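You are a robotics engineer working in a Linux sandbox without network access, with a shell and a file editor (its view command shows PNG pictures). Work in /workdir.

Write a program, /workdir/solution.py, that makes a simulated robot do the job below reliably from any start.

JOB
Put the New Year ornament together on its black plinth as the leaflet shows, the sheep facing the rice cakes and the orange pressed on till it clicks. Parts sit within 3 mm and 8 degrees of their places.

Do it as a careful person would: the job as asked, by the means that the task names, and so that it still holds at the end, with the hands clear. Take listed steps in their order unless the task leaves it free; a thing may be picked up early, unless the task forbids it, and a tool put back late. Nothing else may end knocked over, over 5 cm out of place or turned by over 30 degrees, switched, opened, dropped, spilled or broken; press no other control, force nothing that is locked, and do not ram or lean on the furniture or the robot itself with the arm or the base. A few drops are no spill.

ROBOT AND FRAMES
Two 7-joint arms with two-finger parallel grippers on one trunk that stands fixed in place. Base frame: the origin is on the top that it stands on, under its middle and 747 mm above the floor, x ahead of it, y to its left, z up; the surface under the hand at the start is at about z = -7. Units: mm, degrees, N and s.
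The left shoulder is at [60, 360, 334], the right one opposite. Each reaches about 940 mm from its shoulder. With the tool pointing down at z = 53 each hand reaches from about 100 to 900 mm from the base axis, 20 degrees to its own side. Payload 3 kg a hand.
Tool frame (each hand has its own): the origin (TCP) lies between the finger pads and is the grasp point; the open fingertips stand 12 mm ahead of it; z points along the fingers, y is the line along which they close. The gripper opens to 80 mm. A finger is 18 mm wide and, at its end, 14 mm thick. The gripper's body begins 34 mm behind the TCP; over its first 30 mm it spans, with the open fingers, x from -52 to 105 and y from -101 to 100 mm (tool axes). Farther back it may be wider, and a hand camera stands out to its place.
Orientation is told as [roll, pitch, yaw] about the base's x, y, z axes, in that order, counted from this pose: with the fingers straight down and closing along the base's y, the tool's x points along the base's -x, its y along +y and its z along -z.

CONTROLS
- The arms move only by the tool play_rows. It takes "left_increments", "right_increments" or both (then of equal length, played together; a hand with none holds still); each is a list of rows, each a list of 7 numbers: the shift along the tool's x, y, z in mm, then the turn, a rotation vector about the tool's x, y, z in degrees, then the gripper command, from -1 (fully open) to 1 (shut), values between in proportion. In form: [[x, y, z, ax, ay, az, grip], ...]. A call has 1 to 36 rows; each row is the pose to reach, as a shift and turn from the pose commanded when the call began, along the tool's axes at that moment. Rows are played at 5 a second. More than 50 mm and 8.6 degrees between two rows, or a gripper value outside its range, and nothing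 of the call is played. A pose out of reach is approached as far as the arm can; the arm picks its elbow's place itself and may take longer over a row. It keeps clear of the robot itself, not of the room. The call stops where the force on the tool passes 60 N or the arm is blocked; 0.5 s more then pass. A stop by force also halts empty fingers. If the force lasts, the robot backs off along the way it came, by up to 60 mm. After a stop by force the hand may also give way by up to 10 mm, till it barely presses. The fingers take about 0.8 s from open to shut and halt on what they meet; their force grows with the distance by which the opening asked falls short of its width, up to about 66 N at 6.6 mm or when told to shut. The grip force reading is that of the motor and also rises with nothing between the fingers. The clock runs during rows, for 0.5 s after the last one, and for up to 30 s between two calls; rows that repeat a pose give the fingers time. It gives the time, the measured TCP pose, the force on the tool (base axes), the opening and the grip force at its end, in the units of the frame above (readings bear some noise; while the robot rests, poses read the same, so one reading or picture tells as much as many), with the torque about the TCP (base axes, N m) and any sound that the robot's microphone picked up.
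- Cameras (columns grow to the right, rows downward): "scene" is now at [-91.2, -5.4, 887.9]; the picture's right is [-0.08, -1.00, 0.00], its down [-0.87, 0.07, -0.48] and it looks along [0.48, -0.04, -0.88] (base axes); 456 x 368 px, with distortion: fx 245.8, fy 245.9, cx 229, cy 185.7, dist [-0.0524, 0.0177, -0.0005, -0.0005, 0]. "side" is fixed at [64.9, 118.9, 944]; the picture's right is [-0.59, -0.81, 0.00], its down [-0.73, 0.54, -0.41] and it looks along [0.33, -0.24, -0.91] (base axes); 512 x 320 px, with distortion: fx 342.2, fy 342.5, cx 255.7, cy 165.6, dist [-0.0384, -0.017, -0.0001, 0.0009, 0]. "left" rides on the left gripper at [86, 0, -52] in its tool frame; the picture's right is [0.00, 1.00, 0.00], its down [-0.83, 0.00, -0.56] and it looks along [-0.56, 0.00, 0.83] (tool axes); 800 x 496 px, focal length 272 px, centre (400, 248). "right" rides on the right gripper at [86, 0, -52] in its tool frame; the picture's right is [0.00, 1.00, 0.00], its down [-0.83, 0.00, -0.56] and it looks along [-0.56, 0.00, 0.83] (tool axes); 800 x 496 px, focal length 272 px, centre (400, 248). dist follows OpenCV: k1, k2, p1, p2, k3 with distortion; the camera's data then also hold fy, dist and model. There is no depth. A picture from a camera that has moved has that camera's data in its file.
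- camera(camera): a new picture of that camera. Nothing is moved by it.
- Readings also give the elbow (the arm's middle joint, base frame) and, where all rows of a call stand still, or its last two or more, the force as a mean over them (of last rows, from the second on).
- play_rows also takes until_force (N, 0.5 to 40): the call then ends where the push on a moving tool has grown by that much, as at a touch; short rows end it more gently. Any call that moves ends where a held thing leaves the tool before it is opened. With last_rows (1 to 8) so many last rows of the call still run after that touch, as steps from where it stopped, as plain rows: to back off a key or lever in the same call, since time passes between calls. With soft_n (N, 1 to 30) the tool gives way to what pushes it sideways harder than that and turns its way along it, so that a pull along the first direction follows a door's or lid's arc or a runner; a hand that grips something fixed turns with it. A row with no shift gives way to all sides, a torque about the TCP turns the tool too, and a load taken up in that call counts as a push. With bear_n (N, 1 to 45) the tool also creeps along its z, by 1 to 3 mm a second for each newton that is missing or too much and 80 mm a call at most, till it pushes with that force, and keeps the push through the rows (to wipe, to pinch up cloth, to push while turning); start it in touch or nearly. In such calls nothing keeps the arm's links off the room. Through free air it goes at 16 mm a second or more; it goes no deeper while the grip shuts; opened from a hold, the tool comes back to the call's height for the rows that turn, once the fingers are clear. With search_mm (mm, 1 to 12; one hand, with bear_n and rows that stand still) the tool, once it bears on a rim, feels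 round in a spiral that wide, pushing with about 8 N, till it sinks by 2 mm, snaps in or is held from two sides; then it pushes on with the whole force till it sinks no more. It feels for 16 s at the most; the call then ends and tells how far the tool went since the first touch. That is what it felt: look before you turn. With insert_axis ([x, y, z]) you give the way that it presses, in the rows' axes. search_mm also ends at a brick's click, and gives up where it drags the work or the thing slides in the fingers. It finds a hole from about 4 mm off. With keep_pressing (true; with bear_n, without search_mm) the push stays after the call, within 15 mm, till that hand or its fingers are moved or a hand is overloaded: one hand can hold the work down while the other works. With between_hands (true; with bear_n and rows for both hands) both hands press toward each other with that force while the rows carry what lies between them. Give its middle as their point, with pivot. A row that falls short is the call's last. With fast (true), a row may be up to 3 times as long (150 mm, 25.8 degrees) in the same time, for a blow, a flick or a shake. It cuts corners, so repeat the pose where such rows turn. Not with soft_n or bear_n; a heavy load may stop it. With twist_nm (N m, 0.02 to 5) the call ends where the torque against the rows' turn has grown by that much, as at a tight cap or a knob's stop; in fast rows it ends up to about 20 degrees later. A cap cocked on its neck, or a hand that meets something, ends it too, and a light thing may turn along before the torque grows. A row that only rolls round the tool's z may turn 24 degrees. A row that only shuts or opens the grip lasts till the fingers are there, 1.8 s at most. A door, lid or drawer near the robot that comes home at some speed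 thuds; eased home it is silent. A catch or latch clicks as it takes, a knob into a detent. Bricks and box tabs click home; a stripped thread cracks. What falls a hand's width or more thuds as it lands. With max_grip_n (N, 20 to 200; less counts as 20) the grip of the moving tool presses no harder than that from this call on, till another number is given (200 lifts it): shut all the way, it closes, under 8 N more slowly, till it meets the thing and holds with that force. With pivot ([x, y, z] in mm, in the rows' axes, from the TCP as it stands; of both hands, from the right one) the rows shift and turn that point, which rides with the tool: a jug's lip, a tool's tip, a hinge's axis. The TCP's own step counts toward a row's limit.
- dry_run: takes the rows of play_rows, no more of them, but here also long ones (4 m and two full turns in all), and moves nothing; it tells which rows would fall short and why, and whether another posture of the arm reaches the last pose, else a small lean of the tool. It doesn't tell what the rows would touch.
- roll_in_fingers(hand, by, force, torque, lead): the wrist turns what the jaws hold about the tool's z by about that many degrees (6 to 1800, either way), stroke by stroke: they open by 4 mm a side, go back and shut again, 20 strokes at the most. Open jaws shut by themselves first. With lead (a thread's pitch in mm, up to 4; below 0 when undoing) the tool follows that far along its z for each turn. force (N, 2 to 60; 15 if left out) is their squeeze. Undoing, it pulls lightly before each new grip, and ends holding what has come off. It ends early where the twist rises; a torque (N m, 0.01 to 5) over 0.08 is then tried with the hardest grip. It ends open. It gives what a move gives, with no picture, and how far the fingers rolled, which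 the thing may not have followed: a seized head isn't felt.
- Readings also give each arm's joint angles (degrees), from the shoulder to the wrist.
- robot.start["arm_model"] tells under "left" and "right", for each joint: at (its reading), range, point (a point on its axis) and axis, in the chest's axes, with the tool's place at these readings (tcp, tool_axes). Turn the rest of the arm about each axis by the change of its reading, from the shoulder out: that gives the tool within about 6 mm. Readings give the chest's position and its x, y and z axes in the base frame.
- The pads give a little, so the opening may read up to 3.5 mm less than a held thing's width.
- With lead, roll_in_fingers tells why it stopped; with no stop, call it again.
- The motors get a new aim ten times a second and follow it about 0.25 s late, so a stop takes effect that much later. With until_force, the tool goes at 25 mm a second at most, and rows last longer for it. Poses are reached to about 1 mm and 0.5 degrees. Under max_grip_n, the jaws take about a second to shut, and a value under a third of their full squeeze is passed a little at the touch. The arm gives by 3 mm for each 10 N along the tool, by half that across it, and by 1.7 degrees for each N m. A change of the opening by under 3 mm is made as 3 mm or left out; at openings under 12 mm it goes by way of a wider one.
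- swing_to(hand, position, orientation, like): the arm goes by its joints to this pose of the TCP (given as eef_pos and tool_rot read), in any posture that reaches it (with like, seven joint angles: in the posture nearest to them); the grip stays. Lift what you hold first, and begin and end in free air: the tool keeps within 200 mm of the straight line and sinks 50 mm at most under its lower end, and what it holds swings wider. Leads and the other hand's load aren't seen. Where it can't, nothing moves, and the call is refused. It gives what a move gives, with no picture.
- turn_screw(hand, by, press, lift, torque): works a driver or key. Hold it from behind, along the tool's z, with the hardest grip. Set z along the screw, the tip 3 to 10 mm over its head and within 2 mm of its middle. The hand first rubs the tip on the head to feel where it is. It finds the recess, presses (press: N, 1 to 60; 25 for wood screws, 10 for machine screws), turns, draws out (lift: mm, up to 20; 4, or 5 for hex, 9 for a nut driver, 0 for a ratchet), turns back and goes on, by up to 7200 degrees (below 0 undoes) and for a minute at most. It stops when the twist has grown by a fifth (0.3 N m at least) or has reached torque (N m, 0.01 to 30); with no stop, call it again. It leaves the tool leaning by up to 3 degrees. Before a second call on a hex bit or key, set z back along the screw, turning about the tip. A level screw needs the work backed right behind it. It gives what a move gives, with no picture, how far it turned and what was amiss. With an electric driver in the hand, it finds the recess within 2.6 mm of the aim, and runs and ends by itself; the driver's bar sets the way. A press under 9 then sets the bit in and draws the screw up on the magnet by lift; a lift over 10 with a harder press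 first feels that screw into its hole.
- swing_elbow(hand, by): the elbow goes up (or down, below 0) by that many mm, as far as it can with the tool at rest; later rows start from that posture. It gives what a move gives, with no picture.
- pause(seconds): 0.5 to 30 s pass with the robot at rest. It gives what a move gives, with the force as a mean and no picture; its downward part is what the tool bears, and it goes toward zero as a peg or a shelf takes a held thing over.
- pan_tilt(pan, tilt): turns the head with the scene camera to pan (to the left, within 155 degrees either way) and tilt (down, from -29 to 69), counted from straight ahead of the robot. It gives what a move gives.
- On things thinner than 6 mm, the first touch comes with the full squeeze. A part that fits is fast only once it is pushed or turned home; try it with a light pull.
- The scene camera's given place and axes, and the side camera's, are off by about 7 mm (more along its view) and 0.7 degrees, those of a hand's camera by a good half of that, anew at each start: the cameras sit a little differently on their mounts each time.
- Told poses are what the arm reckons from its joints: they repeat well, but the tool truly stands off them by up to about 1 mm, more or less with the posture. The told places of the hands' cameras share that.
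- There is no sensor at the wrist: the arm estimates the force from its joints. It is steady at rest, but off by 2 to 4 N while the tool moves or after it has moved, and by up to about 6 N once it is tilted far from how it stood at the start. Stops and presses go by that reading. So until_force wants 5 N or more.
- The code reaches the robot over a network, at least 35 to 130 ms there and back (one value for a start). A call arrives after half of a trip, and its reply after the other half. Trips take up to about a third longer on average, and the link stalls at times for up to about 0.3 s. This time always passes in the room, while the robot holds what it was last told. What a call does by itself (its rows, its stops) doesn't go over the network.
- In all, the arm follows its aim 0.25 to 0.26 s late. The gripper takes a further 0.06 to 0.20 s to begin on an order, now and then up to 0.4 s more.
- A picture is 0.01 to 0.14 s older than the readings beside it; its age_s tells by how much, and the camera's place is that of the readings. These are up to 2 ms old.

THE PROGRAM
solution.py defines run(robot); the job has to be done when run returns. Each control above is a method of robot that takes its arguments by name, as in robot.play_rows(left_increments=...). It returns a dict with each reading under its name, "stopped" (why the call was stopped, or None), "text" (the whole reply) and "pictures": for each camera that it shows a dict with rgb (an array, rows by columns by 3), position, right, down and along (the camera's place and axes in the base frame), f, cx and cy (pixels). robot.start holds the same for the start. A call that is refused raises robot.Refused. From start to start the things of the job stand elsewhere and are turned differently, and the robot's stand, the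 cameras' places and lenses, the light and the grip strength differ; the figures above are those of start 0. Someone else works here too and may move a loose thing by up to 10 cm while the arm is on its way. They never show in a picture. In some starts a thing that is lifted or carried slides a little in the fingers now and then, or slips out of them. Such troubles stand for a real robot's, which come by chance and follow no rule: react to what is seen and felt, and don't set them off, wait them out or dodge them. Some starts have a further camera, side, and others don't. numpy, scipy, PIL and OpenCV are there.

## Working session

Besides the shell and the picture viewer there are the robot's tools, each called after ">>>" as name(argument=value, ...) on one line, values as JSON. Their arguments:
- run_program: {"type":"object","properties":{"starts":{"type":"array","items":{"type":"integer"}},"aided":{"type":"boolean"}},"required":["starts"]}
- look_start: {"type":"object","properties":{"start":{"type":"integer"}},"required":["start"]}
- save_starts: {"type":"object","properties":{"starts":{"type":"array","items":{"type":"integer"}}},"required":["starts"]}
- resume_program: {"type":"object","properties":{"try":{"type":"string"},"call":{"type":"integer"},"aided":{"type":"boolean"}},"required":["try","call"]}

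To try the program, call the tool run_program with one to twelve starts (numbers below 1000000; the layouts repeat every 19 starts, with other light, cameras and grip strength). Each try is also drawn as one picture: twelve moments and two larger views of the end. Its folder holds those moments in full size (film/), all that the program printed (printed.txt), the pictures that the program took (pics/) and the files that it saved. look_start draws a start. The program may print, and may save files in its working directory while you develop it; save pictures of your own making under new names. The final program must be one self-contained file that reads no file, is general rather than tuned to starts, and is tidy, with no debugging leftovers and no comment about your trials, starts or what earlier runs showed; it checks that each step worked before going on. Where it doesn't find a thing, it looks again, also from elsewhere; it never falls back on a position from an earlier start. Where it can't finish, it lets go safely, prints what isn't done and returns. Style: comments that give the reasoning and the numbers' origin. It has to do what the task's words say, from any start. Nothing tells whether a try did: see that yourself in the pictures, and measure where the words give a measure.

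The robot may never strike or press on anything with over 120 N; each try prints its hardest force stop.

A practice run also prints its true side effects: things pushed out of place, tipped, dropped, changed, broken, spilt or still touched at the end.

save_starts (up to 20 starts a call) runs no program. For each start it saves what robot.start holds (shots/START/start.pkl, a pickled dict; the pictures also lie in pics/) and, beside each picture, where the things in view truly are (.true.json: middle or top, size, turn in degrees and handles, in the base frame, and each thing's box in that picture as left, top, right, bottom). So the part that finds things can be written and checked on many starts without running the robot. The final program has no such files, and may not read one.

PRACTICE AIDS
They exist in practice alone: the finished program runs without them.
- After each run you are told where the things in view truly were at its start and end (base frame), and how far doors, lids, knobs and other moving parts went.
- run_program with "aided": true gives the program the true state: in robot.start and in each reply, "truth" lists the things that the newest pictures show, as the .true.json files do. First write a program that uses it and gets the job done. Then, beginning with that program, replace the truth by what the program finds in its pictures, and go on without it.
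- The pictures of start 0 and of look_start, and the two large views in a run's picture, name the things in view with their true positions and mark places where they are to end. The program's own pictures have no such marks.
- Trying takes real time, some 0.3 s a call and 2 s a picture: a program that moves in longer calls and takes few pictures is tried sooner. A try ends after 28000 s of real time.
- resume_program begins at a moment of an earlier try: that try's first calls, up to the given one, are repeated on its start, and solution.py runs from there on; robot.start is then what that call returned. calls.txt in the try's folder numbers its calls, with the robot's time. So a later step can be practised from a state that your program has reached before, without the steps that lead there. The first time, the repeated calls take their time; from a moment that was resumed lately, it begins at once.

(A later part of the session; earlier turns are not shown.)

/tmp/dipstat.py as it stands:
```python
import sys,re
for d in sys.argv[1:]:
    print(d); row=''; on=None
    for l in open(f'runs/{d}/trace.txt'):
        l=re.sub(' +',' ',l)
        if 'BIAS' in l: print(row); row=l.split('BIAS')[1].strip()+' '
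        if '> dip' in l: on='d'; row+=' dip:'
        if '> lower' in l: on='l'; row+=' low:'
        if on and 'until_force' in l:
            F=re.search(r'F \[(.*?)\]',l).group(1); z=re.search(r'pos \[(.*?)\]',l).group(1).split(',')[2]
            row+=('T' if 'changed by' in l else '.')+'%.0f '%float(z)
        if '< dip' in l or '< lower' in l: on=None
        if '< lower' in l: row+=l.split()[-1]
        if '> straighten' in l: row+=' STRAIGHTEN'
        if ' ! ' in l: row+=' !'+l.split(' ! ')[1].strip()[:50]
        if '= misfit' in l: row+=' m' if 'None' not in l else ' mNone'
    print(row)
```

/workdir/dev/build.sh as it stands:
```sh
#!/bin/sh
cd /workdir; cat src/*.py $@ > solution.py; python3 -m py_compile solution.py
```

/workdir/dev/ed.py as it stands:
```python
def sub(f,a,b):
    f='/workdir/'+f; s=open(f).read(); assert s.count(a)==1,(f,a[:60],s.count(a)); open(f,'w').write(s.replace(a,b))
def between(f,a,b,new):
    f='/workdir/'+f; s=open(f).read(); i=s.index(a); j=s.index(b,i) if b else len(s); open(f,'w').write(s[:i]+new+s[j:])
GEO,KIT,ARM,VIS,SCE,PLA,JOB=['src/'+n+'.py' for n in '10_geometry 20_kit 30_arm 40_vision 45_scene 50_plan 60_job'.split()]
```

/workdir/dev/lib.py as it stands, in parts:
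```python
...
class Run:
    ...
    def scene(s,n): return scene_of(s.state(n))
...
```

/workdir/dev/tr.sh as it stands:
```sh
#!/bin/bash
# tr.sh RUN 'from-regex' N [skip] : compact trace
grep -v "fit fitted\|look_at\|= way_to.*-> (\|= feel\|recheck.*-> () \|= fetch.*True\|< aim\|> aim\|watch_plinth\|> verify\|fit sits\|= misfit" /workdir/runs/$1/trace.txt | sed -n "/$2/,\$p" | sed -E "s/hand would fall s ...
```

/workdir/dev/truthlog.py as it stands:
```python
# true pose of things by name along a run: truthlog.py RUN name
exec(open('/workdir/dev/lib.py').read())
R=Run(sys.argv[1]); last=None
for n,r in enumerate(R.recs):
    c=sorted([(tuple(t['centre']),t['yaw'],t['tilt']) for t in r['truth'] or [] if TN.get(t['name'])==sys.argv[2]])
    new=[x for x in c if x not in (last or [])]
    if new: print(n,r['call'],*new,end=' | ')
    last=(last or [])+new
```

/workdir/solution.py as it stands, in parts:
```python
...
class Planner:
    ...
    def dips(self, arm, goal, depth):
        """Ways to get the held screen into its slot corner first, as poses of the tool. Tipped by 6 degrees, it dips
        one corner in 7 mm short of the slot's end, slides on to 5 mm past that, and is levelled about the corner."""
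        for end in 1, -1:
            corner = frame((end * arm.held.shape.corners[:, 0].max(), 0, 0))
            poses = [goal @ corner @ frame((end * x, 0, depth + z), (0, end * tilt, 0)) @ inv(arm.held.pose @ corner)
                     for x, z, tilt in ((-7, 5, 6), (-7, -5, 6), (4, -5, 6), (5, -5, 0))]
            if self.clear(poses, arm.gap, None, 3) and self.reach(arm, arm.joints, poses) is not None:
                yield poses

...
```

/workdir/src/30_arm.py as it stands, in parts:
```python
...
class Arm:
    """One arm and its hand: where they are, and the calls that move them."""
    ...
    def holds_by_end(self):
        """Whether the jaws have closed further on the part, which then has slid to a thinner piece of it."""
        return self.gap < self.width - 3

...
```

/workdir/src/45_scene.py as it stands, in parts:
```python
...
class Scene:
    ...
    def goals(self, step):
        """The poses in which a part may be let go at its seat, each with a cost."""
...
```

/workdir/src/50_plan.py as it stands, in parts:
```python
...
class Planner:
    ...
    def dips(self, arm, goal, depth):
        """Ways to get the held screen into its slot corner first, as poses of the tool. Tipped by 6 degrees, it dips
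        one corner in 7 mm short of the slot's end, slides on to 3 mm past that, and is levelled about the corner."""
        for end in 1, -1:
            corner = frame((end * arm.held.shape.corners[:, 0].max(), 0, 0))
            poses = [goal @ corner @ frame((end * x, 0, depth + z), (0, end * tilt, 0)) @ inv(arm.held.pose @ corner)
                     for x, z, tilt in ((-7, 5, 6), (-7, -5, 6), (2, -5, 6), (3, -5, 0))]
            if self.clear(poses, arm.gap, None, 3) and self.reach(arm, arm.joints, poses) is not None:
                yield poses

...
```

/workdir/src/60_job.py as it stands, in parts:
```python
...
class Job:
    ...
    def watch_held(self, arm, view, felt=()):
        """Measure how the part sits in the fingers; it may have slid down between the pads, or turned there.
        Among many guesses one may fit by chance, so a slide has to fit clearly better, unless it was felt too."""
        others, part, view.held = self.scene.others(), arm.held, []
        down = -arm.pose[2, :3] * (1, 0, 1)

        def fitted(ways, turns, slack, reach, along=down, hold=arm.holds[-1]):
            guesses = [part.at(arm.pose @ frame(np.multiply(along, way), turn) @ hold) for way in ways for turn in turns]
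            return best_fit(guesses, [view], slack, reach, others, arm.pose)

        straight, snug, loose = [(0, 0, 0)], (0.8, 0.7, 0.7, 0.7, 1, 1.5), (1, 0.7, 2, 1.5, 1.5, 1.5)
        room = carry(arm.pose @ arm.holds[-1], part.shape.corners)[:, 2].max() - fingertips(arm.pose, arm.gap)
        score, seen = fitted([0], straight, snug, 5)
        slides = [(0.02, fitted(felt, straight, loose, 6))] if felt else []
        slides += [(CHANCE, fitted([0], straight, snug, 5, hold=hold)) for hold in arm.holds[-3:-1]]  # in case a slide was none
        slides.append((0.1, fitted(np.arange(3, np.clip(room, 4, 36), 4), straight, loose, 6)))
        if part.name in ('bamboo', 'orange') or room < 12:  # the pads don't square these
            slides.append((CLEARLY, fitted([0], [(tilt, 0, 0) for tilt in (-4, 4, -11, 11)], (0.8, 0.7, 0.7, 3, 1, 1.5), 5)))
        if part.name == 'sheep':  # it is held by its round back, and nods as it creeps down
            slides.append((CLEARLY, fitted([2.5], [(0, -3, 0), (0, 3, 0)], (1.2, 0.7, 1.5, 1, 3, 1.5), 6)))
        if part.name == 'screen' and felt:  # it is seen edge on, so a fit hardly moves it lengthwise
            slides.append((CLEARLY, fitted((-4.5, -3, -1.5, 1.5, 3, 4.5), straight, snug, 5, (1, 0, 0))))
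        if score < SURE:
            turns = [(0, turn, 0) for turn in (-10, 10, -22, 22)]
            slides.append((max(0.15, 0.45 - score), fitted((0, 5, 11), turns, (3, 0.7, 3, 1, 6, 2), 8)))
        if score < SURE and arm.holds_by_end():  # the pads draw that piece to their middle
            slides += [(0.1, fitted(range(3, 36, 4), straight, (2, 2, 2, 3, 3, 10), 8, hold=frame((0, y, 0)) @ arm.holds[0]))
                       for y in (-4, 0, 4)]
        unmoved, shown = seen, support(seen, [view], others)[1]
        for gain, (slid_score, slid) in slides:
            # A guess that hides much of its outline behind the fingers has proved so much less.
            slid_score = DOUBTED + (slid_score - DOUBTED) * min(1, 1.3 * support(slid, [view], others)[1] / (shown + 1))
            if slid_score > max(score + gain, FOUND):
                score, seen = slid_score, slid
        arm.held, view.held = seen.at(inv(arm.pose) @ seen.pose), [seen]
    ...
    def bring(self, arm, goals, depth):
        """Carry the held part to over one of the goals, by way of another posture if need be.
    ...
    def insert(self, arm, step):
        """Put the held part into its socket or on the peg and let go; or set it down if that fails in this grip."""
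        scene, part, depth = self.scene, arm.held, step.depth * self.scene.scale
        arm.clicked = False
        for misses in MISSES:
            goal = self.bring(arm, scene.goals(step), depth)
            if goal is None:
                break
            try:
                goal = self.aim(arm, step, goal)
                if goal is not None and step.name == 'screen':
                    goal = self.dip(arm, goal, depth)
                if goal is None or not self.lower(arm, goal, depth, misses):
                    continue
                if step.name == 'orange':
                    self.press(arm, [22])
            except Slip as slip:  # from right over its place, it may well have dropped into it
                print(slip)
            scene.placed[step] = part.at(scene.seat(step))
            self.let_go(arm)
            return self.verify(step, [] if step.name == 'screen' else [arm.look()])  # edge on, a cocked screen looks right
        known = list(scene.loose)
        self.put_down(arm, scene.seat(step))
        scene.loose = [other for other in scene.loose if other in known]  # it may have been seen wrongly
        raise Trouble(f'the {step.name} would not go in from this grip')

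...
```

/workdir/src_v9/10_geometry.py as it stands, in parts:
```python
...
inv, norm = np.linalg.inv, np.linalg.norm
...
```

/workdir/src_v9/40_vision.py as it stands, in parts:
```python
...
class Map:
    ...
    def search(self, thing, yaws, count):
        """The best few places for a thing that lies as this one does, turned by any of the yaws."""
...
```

```bash
cd /workdir && python3 /tmp/dipstat.py $(ls runs | grep 042_) | grep -v '^$' | sed 's/STRAIGHTEN/S/g' | sort -s -k1,1 | cut -c1-110
```

```text
042_start75
042_start77
042_start84
042_start85
A  dip:.125 .126 .126 .114 T117 .111  low:.112 .110 .110 T107 True m
A  dip:.124 .126 .125 .114 .117 .111  low:.111 .111 .111 T107 True m
A  dip:.126 .125 .126 .115 .117 .112  low:.111 .112 .111 T108 True m
A  dip:.128 .127 .128 .118 .118 .113  low:.113 .113 .113 .106 True m
A  dip:.128 .128 .128 .117 .118 .112  low:.112 .112 .113 T106 True m
A  dip:.128 .128 .128 .118 .118 .113  low:.113 .113 .107 True m S mNone m mNone m
A  dip:.116 .116 .116 .106 .105 .101  low:.101 .95 True m
A  dip:.116 .117 .116 .106 T107 .102  low:.102 .102 .101 .96 True m
A  dip:.116 .106 .106 .101  low:.101 .101 T95 True m S m m S m mNone m
A  dip:.125 .124 .124 .115 .114 .111  low:.110 .111 .111 .103 True m
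A  dip:.124 .114 .114 .109  low:.109 .109 .110 .102 True m S m m
A  dip:.123 .124 .124 .114 .114 .109  low:.109 .109 .108 T102 True m S m m
B  dip:.125 .115 .115 .111  low:.112 .111 .111 .105 True m
B  dip:.124 .124 .125 .115 .115 .111  low:.111 .110 .110 T105 True m
B  dip:.126 .125 .125 .114 .116 .111  low:.111 .111 .111 T106 .106 True m
B  dip:.128 .127 .128 .117 .118 .113  low:.112 .113 T106 True m
B  dip:.127 .128 .128 .119 .118 .113  low:.113 .113 .112 T106 True m
B  dip:.129 .129 .129 .118 .119 .114  low:.114 .114 .114 .107 True m
B  dip:.117 .116 .117 .107 .106 .103  low:.102 .103 .102 .96 True m
B  dip:.116 .116 .116 .106 .106 .102  low:.102 .102 .102 T95 True m
B  dip:.116 .116 .116 .105 .107 .102  low:.102 .102 .95 True m
B  dip:.125 .123 .124 .114 .114 .109  low:.109 .110 .109 .102 True m
B  dip:.124 .125 .124 .113 .115 .110  low:.109 .110 .110 .103 True m
B  dip:.126 .124 .125 .115 .115 .109  low:.109 .109 .109 .103 True m
C  dip:.129 .127 .128 .118 .119 .113 .112  low:.113 .113 .112 T108 True m
C  dip:.126 .124 .126 .115 .117 .111 .109  low:.108 .108 .109 .105 True m
C  dip:.126 .126 .126 .115 .116 .112 .109  low:.109 .108 .108 .105 True m
C  dip:.126 .125 .126 .116 .117 .111 .110  low:.110 .111 .109 .104 True m
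C  dip:.129 .128 .128 .118 .119 .113 .113  low:.113 .112 .113 T107 True m
C  dip:.129 .130 .128 .120 .120 .114 .112  low:.113 .112 .113 .108 True m
C  dip:.116 .116 .118 .107 .106 .102 .102  low:.102 .102 .95 True m
C  dip:.115 .117 .115 .106 .105 .101 .101  low:.101 .101 .101 .95 True m
C  dip:.118 .117 .117 .106 .107 .102 .102  low:.102 .102 .96 True m
C  dip:.124 .124 .123 .115 .114 .110 .109  low:.109 .109 .109 T110 T109 .117 .115 .117 T109 T107 .116 .116 .11
C  dip:.124 .124 .124 .114 .115 .110 .108  low:.108 .109 .108 .102 True m
C  dip:.124 .125 .124 .114 .114 .110 .109  low:.109 .109 .109 T103 True m
D  dip: low:.117 .118 .118 T114 .118 .118 .118 T114 .118 .118 .117 T114 .118 T114 .118 .116 .118 T114 .118 .11
D  dip: low:.118 .118 .118 .104 True m
D  dip: low:.117 .118 .118 T115 .118 .118 .117 T115 .117 .117 .118 T114 .117 .117 .118 T117 .118 .118 .117 T11
D  dip: low:.120 T118 .120 .120 .120 T118 .120 .121 .121 T106 True m
D  dip: low:.120 .120 T117 .120 .119 .120 T117 .120 .119 .120 T117 .120 T117 .119 .119 .120 T118 .119 .119 .12
D  dip: low:.120 .121 .120 T118 .120 .120 .120 T118 .120 .120 .120 .107 True m
D  dip: low:.109 .108 .95 True m
D  dip: low:.109 .108 .110 .96 True m
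D  dip: low:.109 .108 .108 T95 True m S m mNone m
D  dip: low:.117 .116 .117 .103 True m
D  dip: low:.116 .117 .117 T113 .116 .117 .117 T114 .117 .116 .118 .103 True m
D  dip: low:.118 .118 .117 T114 .117 .117 .118 T114 .118 .118 .117 .103 True m
```

```bash
cd /workdir && export OMP_NUM_THREADS=1 OPENBLAS_NUM_THREADS=1; cat > /tmp/e.py <<'E'
exec(open('/workdir/dev/ed.py').read())
sub(PLA,"slides on to 5 mm past that,","slides on to 3 mm past that,")
sub(PLA,"(4, -5, 6), (5, -5, 0))","(2, -5, 6), (3, -5, 0))")
E
python3 /tmp/e.py
python3 - <<'E'
import glob,re,numpy as np
for r in '039','041','042':
    ys=[];an=[]
    for f in glob.glob(f'/workdir/runs/{r}_*/trace.txt'):
        on=False
        for l in open(f):
            if '> lower' in l: on=True
            if '< lower' in l: on=False
            m=re.search(r'play . +(\d+) \[(.*?)\] .*until_force.: 8',l)
            if on and m:
                v=np.array(m.group(2).split(),float); ys.append(v[1]); an.append(np.linalg.norm(v[3:5]))
    print(r,len(ys),'rms y %.2f'%np.sqrt(np.mean(np.square(ys))),'rms tilt %.2f'%np.sqrt(np.mean(np.square(an))))
E
python3 dev/truthlog.py 042_start85 screen | sed 's/\.0//g' | cut -d'|' -f1-16; echo; W=170 dev/tr.sh 042_start85 '> dip' 40 | grep -v uf10
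```

```text
039 65 rms y 0.86 rms tilt 0.27
041 110 rms y 0.76 rms tilt 0.28
042 84 rms y 0.38 rms tilt 0.28
0 11 ((370, -312, 59), -95, 0) | 20 98 ((370, -312, 88), -95, 0) | 21 103 ((199, -65, 172), 102, 0) | 22 105 ((199, -66, 114), 102, 0) | 23 107 ((199, -65, 95), 103, 0) | 24 120 ((200, -68, 84), 103, 0) | 25 127 ((200, -69, 84), 103, 1) | 26 134 ((200, -68, 82), 103, 3) | 27 143 ((200, -66, 78), 103, 7) | 36 179 ((200, -66, 108), 104, 7) | 37 183 ((199, -67, 167), 103, 0) | 38 185 ((200, -67, 110), 103, 0) | 39 187 ((200, -67, 91), 103, 0) | 40 206 ((200, -65, 72), 104, 0) | 44 221 ((200, -65, 103), 104, 0) | 45 225 ((200, -66, 167), 104, 1) 

 107 172 > dip left [199 -64.6 16.5 -76.6 0 0 0 ] 11.80
 112 172 play l 5 [ 0.3 0.3 9.6 0 0.3 -0.1 1 ] uf8.0 | pos [199.4, -66.7, 114.7] F [0.3, 1.7, 1.2] gap 6.0 31.1 | 
 113 172 play l 6 [10.2 -0.4 -0.1 -0.1 -0.1 0 1 ] uf8.0 | pos [202.1, -76.1, 113.6] F [0.3, 1.3, 4.2] gap 6.0 30.7 | 
 114 172 play l 5 [-7.4 0.2 5.1 -0.2 5.8 0 1 ] uf8.0 | pos [199.8, -68.0, 109.5] F [0.5, 1.1, 1.7] gap 6.0 30.9 | 
 115 172 play l 1 [-1.4 -0.2 1.3 0 0 0.1 1 ] uf8.0 | pos [200.1, -67.6, 109.0] F [-0.4, 0.2, 3.8] gap 6.0 31.6 | 
 115 172 < dip -> [199.4 -66.5 16.5 -76.6 0 0 0 ] 
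 115 172 > lower left [199.4 -66.5 16.5 -76.6 0 0 0 ] 11.80 [7]
 119 172 play l 5 [-0.2 -0.2 8.4 -0.1 0.2 -0.1 1 ] uf8.0 | pos [199.7, -66.7, 109.5] F [-0.3, 1.5, 4.4] gap 6.0 31.3 | TOUCH 
 120 173 = watch_held left view24 -> 0.32 [ 0.26 -0.1 85.92 -0.31 0.05 -0.12 0 ]
 121 173 play l 6 [ 0 0 10.1 0 0 0 1 ] uf18 | pos [200.1, -66.6, 108.9] F [-0.3, 1.3, 2.5] gap 6.0 31.0 | TOUCH 
 126 173 play l 8 [ 0 0 15.9 0.4 -0.1 0 1 ] uf8.0 | pos [199.9, -67.5, 108.8] F [-0.7, 0.1, 1.0] gap 6.0 31.0 | TOUCH 
 127 174 = watch_held left view25 -> 0.31 [ 0.27 -0.22 85.93 -0.44 -0.03 -0.03 0 ]
 128 174 play l 5 [0 0 9.4 0 0 0 1 ] uf18 | pos [200.1, -67.7, 107.3] F [-1.7, -0.2, 1.2] gap 6.0 31.1 | TOUCH 
 133 174 play l 9 [ 0.3 -0.4 16 -0.2 0.4 0.2 1 ] uf8.0 | pos [199.5, -65.6, 106.5] F [-1.9, 2.0, 2.6] gap 6.0 30.8 | TOUCH 
 134 175 = watch_held left view26 -> 0.28 [ 0.55 -0.18 85.97 -0.5 0.07 -0.37 0 ]
 135 175 play l 4 [0 0 7.1 0 0 0 1 ] uf18 | pos [199.7, -65.2, 105.1] F [-1.9, 5.8, 15.5] gap 6.0 30.8 | 
 135 175 < lower -> True 
 136 175 play l 2 [ 0 0 0 0 0 0 0.6] {} | pos [199.8, -65.2, 105.0] F [-1.2, 0.6, 2.3] gap 16.8 0.1 | 
 137 175 MISS left [-0.1 0.2 5.3 -0.1 -0.8 0.5] [ 41.1 -1.1 30.9 147.5 0.9 33.3 -186.1]
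 153 180 ! verify the screen does not sit in its place
 153 180 ! insert the screen does not sit in its place
 153 180 > look_round
 168 180 > take screen[201.7 -73.3 22.7 -6.7 5.2 102.9] Pick(left [ 72 -30 0 137 0 73 -185.] grip[ 0 0 86.5 0 0 0 0 ] w6.0)
 171 180 settle screen (view34) 0.57 [-0.5 0 -0.12 0.26 0.01 0.49]
 173 180 settle screen (view34, view35) 0.57 [ 0.08 -0.13 -0.18 0.13 0.01 0.42]
 175 180 play l 9 [-0.3 0.1 25.1 0 -0.4 0.1 0.5] uf8.0 | pos [198.7, -62.1, 108.0] F [0.6, 1.2, 2.1] gap 18.0 0.0 | 
 176 180 play l 2 [ 0 0 0 0 0 0 1.] {'max_grip_n': 20} | pos [198.7, -62.0, 108.0] F [0.5, 1.1, 1.8] gap 6.0 18.4 | 
 177 180 play l 2 [ 0 0 0 0 0 0 1.] {'max_grip_n': 200} | pos [198.6, -62.0, 108.0] F [0.4, 1.0, 2.1] gap 6.0 31.4 | 
```

```bash
cd /workdir && export OMP_NUM_THREADS=1 OPENBLAS_NUM_THREADS=1; cat > /tmp/e.py <<'E'
exec(open('/workdir/dev/ed.py').read())
sub(PLA,"((-7, 5, 6), (-7, -5, 6), (2, -5, 6), (3, -5, 0))","((-7, 5, 8), (-7, -7, 8), (2, -7, 8), (3, -7, 0))")
sub(PLA,"Tipped by 6 degrees","Tipped by 8 degrees")
E
python3 /tmp/e.py; sed -n '/> take screen/,/> dip/p' runs/042_start85/trace.txt | head -34 | grep "fit \|watch_held" | sed -E 's/ +/ /g' | cut -c1-120; sed -n '/def dips/,/yield poses/p' src/50_plan.py; python3 dev/show.py 042_start85 21:2 23:2 24:2
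```

```text
 98 169 fit fitted screen 1 0.60 [-0.3 0.1 -0.1 0.1 -0.1 -0.5]
 98 169 fit fitted screen 9 0.55 [-0.3 0.2 2.5 0.2 -0.1 -0.7]
 98 169 = watch_held left view20 -> 0.60 [-0.07 -0.09 85.91 -0.55 0.09 0.05 -0. ]
 103 169 fit fitted screen 1 0.36 [-0.1 0.5 -0.1 -0. -0.3 -0.4]
 103 170 fit fitted screen 9 0.30 [-0.3 0.6 2.4 -0.1 -0.7 -0.6]
 103 170 fit fitted screen 12 0.27 [ 1.7 0.5 3.6 0.7 9.5 -0.6]
 103 170 = watch_held left view21 -> 0.36 [ 0.15 -0.46 85.91 -0.41 -0.01 0.28 0. ]
 105 170 fit fitted screen 1 0.35 [-0.3 0.2 -0. 0. -0.4 -0.4]
 105 170 fit fitted screen 9 0.31 [-0.4 0.3 2.4 0.1 -0.6 -0.4]
 105 171 fit fitted screen 12 0.28 [ 2.2 0.1 0.3 0.1 -6.8 -0.3]
 105 171 = watch_held left view22 -> 0.35 [-0.01 -0.18 85.94 -0.36 0.01 0.42 -0. ]
 107 171 fit fitted screen 1 0.38 [-0.4 0.3 -0.1 0. -0.4 -0.4]
 107 171 fit fitted screen 9 0.34 [-0.3 0.5 6.9 0. -0.1 -0.7]
 107 172 fit fitted screen 12 0.27 [ 2.5 0.3 5.2 0.3 -6.7 -0.4]
 107 172 = watch_held left view23 -> 0.38 [-0.11 -0.25 85.93 -0.44 0.01 0.42 -0. ]
    def dips(self, arm, goal, depth):
        """Ways to get the held screen into its slot corner first, as poses of the tool. Tipped by 8 degrees, it dips
        one corner in 7 mm short of the slot's end, slides on to 3 mm past that, and is levelled about the corner."""
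        for end in 1, -1:
            corner = frame((end * arm.held.shape.corners[:, 0].max(), 0, 0))
            poses = [goal @ corner @ frame((end * x, 0, depth + z), (0, end * tilt, 0)) @ inv(arm.held.pose @ corner)
                     for x, z, tilt in ((-7, 5, 8), (-7, -7, 8), (2, -7, 8), (3, -7, 0))]
            if self.clear(poses, arm.gap, None, 3) and self.reach(arm, arm.joints, poses) is not None:
                yield poses
```

View /workdir/v/a.png

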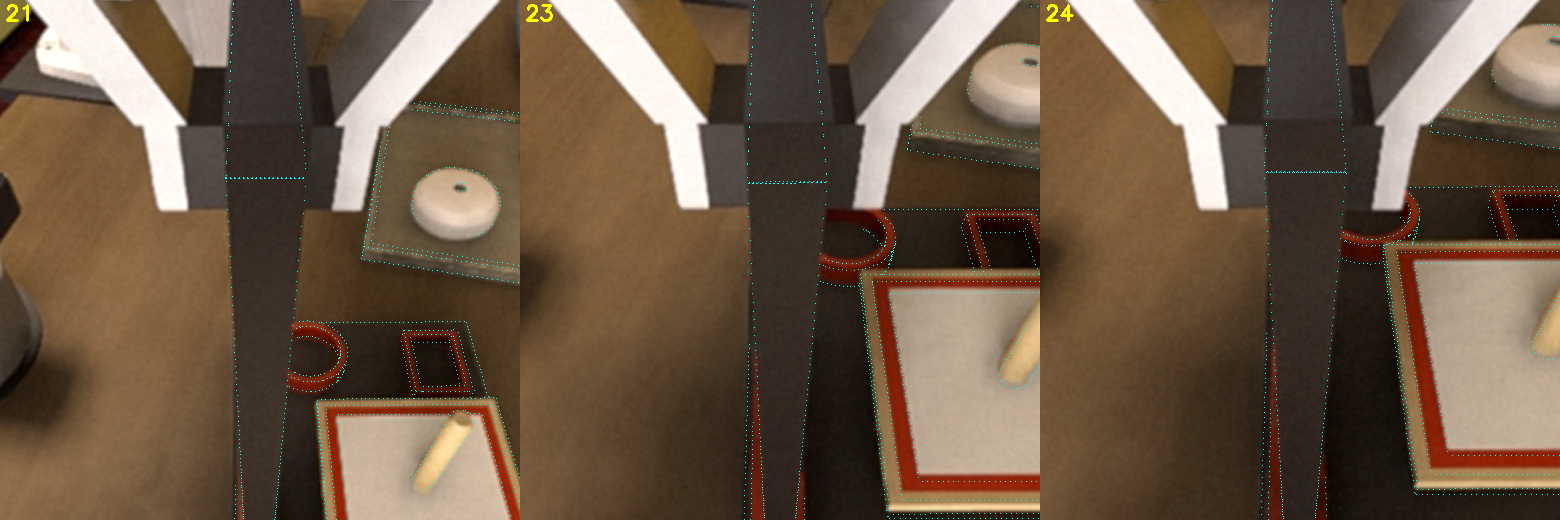

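```bash
cd /workdir && export OMP_NUM_THREADS=1 OPENBLAS_NUM_THREADS=1; cat > /tmp/e.py <<'E'
exec(open('/workdir/dev/ed.py').read())
sub(JOB,"fitted(np.arange(3, np.clip(room, 4, 36), 4), straight, loose, 6)","fitted([-7, -4, *np.arange(3, np.clip(room, 4, 36), 4)], straight, loose, 6)")
sub(JOB,"it may have slid down between the pads, or turned there.","it may have slid between the pads, or turned there.")
E
python3 /tmp/e.py; cat dev/heldtest.py
```

```text
# heldtest.py RUN.. : replays watch_held over every grasp; prints views where truth moved or the estimate is off
exec(open('/workdir/dev/lib.py').read())
import os
S=collections.defaultdict(list); t0=time.time()
for d in sys.argv[1:]:
    R=Run(d); name=None
    for n,r in enumerate(R.recs):
        if not r['held']: name=None; continue
        if not os.path.exists(f'runs/{d}/views/{n}.bin'): continue
        sc=R.scene(n); arm=R.arms[r['side']]
        if name is None:
            name=r['held'][0]; k=0; first=Thing(name,sc.shapes[name],r['held'][1]); held,taken=first,[first.pose]; arm.width=r['gap']
        k+=1
        if k>6: continue
        arm.held,arm.holds=held,taken; v=R.view(n); J=Job.__new__(Job); J.scene=sc
        try: s=J.watch_held(arm,v)
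        except Trouble: s=-1
        held,taken=arm.held,arm.holds; arm.held=None
        c=[t for t in r['truth'] or [] if TN.get(t['name'])==name]
        if not c: continue
        t=min(c,key=lambda t:norm(np.array(t['centre'])-r['pose'][:3,3])); loc=carry(inv(r['pose']),t['centre'])
        off=np.array((-3.3-first.shape.middle[0]/sc.scale,0,0))*sc.scale*(name=='sheep'); mid=lambda h:carry(h.pose,h.shape.middle+off)
        true,err=loc-mid(first),loc-mid(held); S[name].append((s,norm(err)))
        if norm(true)>3 or norm(err)>2.5 or s<0.25: print(d[2:],n,name,'score %.2f'%s,'true',true.round(1),'tilt',t['tilt'],'err',err.round(1),'est tilt %.0f'%angle_between((r['pose']@held.pose)[:3,2],UP),'gap',r['gap'],'BAD'*int(norm(err)>2.5))
for k,v in S.items(): v=np.array(v); print(k,len(v),'score pct',np.percentile(v[v[:,1]<2.5,0],[0,5,25,50]),'bad',(v[:,1]>2.5).sum())
print(time.time()-t0)
```

```bash
cd /workdir && export OMP_NUM_THREADS=1 OPENBLAS_NUM_THREADS=1; python3 - <<'E'
s=open('/workdir/dev/heldtest.py').read()
s=s.replace("arm.width=r['gap']","arm.width=max(r['gap'],17*(name=='bamboo'))").replace("import os\n","import os\nFakeArm.holds_by_end=Arm.holds_by_end\n").replace(" or s<0.25:",":")
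open('/workdir/dev/heldtest.py','w').write(s)
E
(python3 dev/heldtest.py 042_start85 041_start81 038_start18 041_start76 041_start83 > /tmp/h1.txt 2>&1 &) ; python3 dev/heldtest.py 021_start42 021_start47 041_start80 041_start84 041_start75 > /tmp/h2.txt 2>&1; sleep 20; cut -c1-150 /tmp/h1.txt /tmp/h2.txt
```

```text
2_start85 20 screen score 0.60 true [ 0.5 -0.4 -4. ] tilt 0 err [ 0.9 -0.4 -3.9] est tilt 0 gap 6.0 BAD
2_start85 21 screen score 0.50 true [ 0.7  0.5 -4.6] tilt 0 err [1.3 0.4 0. ] est tilt 1 gap 6.0 
2_start85 22 screen score 0.49 true [ 1.   0.1 -5.1] tilt 0 err [ 1.8  0.2 -0.3] est tilt 0 gap 6.0 
2_start85 23 screen score 0.51 true [-0.2  0.3 -4.3] tilt 0 err [0.7 0.4 0.5] est tilt 0 gap 6.0 
2_start85 24 screen score 0.45 true [ 1.1  0.  -4.2] tilt 0 err [1.4 0.1 0.4] est tilt 0 gap 6.0 
2_start85 25 screen score 0.43 true [ 1.1  0.2 -4.9] tilt 1 err [ 1.4  0.2 -0.3] est tilt 0 gap 6.0 
1_start81 29 bamboo score 0.58 true [-3.4  4.3 19.5] tilt 4 err [0.6 0.9 0.9] est tilt 3 gap 8.2 
1_start81 30 bamboo score 0.56 true [-3.6  3.8 19.3] tilt 3 err [0.2 0.  0.6] est tilt 2 gap 8.2 
1_start81 31 bamboo score 0.57 true [-3.3  4.2 19.2] tilt 4 err [0.6 0.4 0.5] est tilt 3 gap 8.2 
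1_start81 32 bamboo score 0.49 true [-3.6  5.3 19. ] tilt 3 err [0.5 1.  0.2] est tilt 2 gap 8.2 
1_start81 33 bamboo score 0.51 true [-2.8  4.4 17.7] tilt 8 err [ 1.2  0.5 -0.9] est tilt 7 gap 8.2 
1_start81 34 bamboo score 0.52 true [-4.   4.4 18.1] tilt 8 err [ 0.3  0.5 -0.3] est tilt 7 gap 8.2 
8_start18 36 bamboo score 0.48 true [-3.  -3.4 18.9] tilt 5 err [ 3.7  0.3 -2.7] est tilt 3 gap 8.4 BAD
8_start18 37 bamboo score 0.49 true [-3.5 -3.4 18.6] tilt 5 err [ 3.1 -0.1 -3. ] est tilt 3 gap 8.4 BAD
8_start18 38 bamboo score 0.50 true [-3.7 -3.2 17.9] tilt 5 err [ 3.4  0.1 -3.4] est tilt 4 gap 8.4 BAD
8_start18 39 bamboo score 0.47 true [-3.3 -3.1 18.2] tilt 5 err [ 3.5  0.4 -3.3] est tilt 3 gap 8.4 BAD
8_start18 40 bamboo score 0.50 true [-3.5 -3.6 18.4] tilt 5 err [ 3.  -0.3 -3.2] est tilt 4 gap 8.4 BAD
8_start18 41 bamboo score 0.51 true [-3.6 -3.9 18.9] tilt 5 err [ 2.9 -0.4 -2.8] est tilt 4 gap 8.4 BAD
8_start18 85 orange score 0.44 true [ 1.1 -0.1  2.9] tilt 0 err [ 1.6 -0.2  0.5] est tilt 0 gap 26.9 
8_start18 155 sheep score 0.41 true [ 2.2 -0.2 -2.9] tilt 0 err [1.  0.2 0.9] est tilt 0 gap 21.2 
8_start18 156 sheep score 0.49 true [ 1.8  0.6 -2.7] tilt 1 err [0.2 0.4 1. ] est tilt 1 gap 21.2 
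8_start18 157 sheep score 0.53 true [ 2.1  0.3 -2.6] tilt 1 err [0.2 0.5 1.2] est tilt 1 gap 21.2 
1_start83 30 bamboo score 0.69 true [ 0.1 -0.2  3.5] tilt 1 err [0.2 0.4 0.4] est tilt 1 gap 17.6 
1_start83 31 bamboo score 0.68 true [-0.3  0.1  3.3] tilt 1 err [-0.3  0.6  0.3] est tilt 2 gap 17.6 
1_start83 32 bamboo score 0.68 true [ 0.1 -0.6  3.4] tilt 0 err [-0.1  0.1  0.3] est tilt 0 gap 17.6 
screen 74 score pct [0.36 0.41 0.47 0.49] bad 1
bamboo 35 score pct [0.44 0.48 0.56 0.58] bad 6
large cake 12 score pct [0.08 0.26 0.47 0.5 ] bad 0
small cake 13 score pct [0.29 0.3  0.35 0.46] bad 0
orange 19 score pct [0.29 0.33 0.36 0.42] bad 0
sign 9 score pct [0.56 0.6  0.72 0.76] bad 0
sheep 12 score pct [0.33 0.35 0.42 0.45] bad 0
123.84416508674622
1_start42 85 sheep score 0.40 true [-1.8 -0.1  0.6] tilt 1 err [ 5.1 -0.5 -6.7] est tilt 1 gap 20.7 BAD
1_start42 86 sheep score 0.40 true [-1.4  0.1  0.3] tilt 0 err [ 5.5 -0.1 -6.9] est tilt 1 gap 20.7 BAD
1_start47 44 bamboo score 0.36 true [-2.3 -2.4 21.6] tilt 5 err [ 4.2 -1.9 -4.3] est tilt 1 gap 8.5 BAD
1_start47 45 bamboo score 0.33 true [-3.1 -1.7 21.4] tilt 5 err [ 3.6 -1.1 -4.5] est tilt 0 gap 8.5 BAD
1_start47 46 bamboo score 0.33 true [-3.3 -2.6 21.1] tilt 5 err [ 3.4 -1.8 -4.8] est tilt 0 gap 8.5 BAD
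1_start47 47 bamboo score 0.32 true [-2.5 -2.5 21.2] tilt 5 err [ 4.2 -1.9 -4.7] est tilt 0 gap 8.5 BAD
1_start47 48 bamboo score 0.34 true [-1.7 -2.8 21.9] tilt 5 err [ 4.4 -0.1 -4.2] est tilt 3 gap 8.5 BAD
1_start75 79 sign score 0.61 true [-1.7  0.2  1.5] tilt 1 err [-2.2  0.4  1.5] est tilt 0 gap 5.8 BAD
1_start75 80 sign score 0.66 true [-1.3  0.3  1.6] tilt 1 err [-2.   0.5  1.5] est tilt 0 gap 5.8 BAD
screen 23 score pct [0.37 0.38 0.41 0.43] bad 0
bamboo 48 score pct [0.34 0.42 0.52 0.57] bad 5
large cake 20 score pct [0.21 0.25 0.35 0.48] bad 0
small cake 20 score pct [0.25 0.27 0.34 0.46] bad 0
orange 20 score pct [0.18 0.19 0.23 0.36] bad 0
sign 23 score pct [0.56 0.65 0.74 0.78] bad 2
sheep 25 score pct [0.21 0.24 0.34 0.41] bad 2
118.82922101020813
```

```bash
cd /workdir && export OMP_NUM_THREADS=1 OPENBLAS_NUM_THREADS=1; cat > /tmp/e.py <<'E'
exec(open('/workdir/dev/ed.py').read())
sub(JOB,'''            goal = self.bring(arm, scene.goals(step), depth)
            if goal is None:
                break
''','''            goal = self.bring(arm, scene.goals(step), depth)
            if goal is None or arm.holds_by_end():
                break
''')
sub(JOB,"straight, (2, 2, 2, 3, 3, 10), 8, hold","straight, (1, 2, 2, 3, 3, 10), 8, hold")
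E
python3 /tmp/e.py; python3 dev/heldtest.py 021_start47 038_start18 2>&1 | grep bamboo | cut -c1-140 | sed -n '1p;6p;12p'; dev/build.sh dev/trace.py; rm -rf src_v9; cp -r src src_v9
```

```text
1_start47 44 bamboo score 0.36 true [-2.3 -2.4 21.6] tilt 5 err [ 4.2 -1.9 -4.3] est tilt 1 gap 8.5 BAD
8_start18 36 bamboo score 0.47 true [-3.  -3.4 18.9] tilt 5 err [1.9 0.  0. ] est tilt 2 gap 8.4 
bamboo 30 score pct [0.34 0.45 0.49 0.61] bad 5
```

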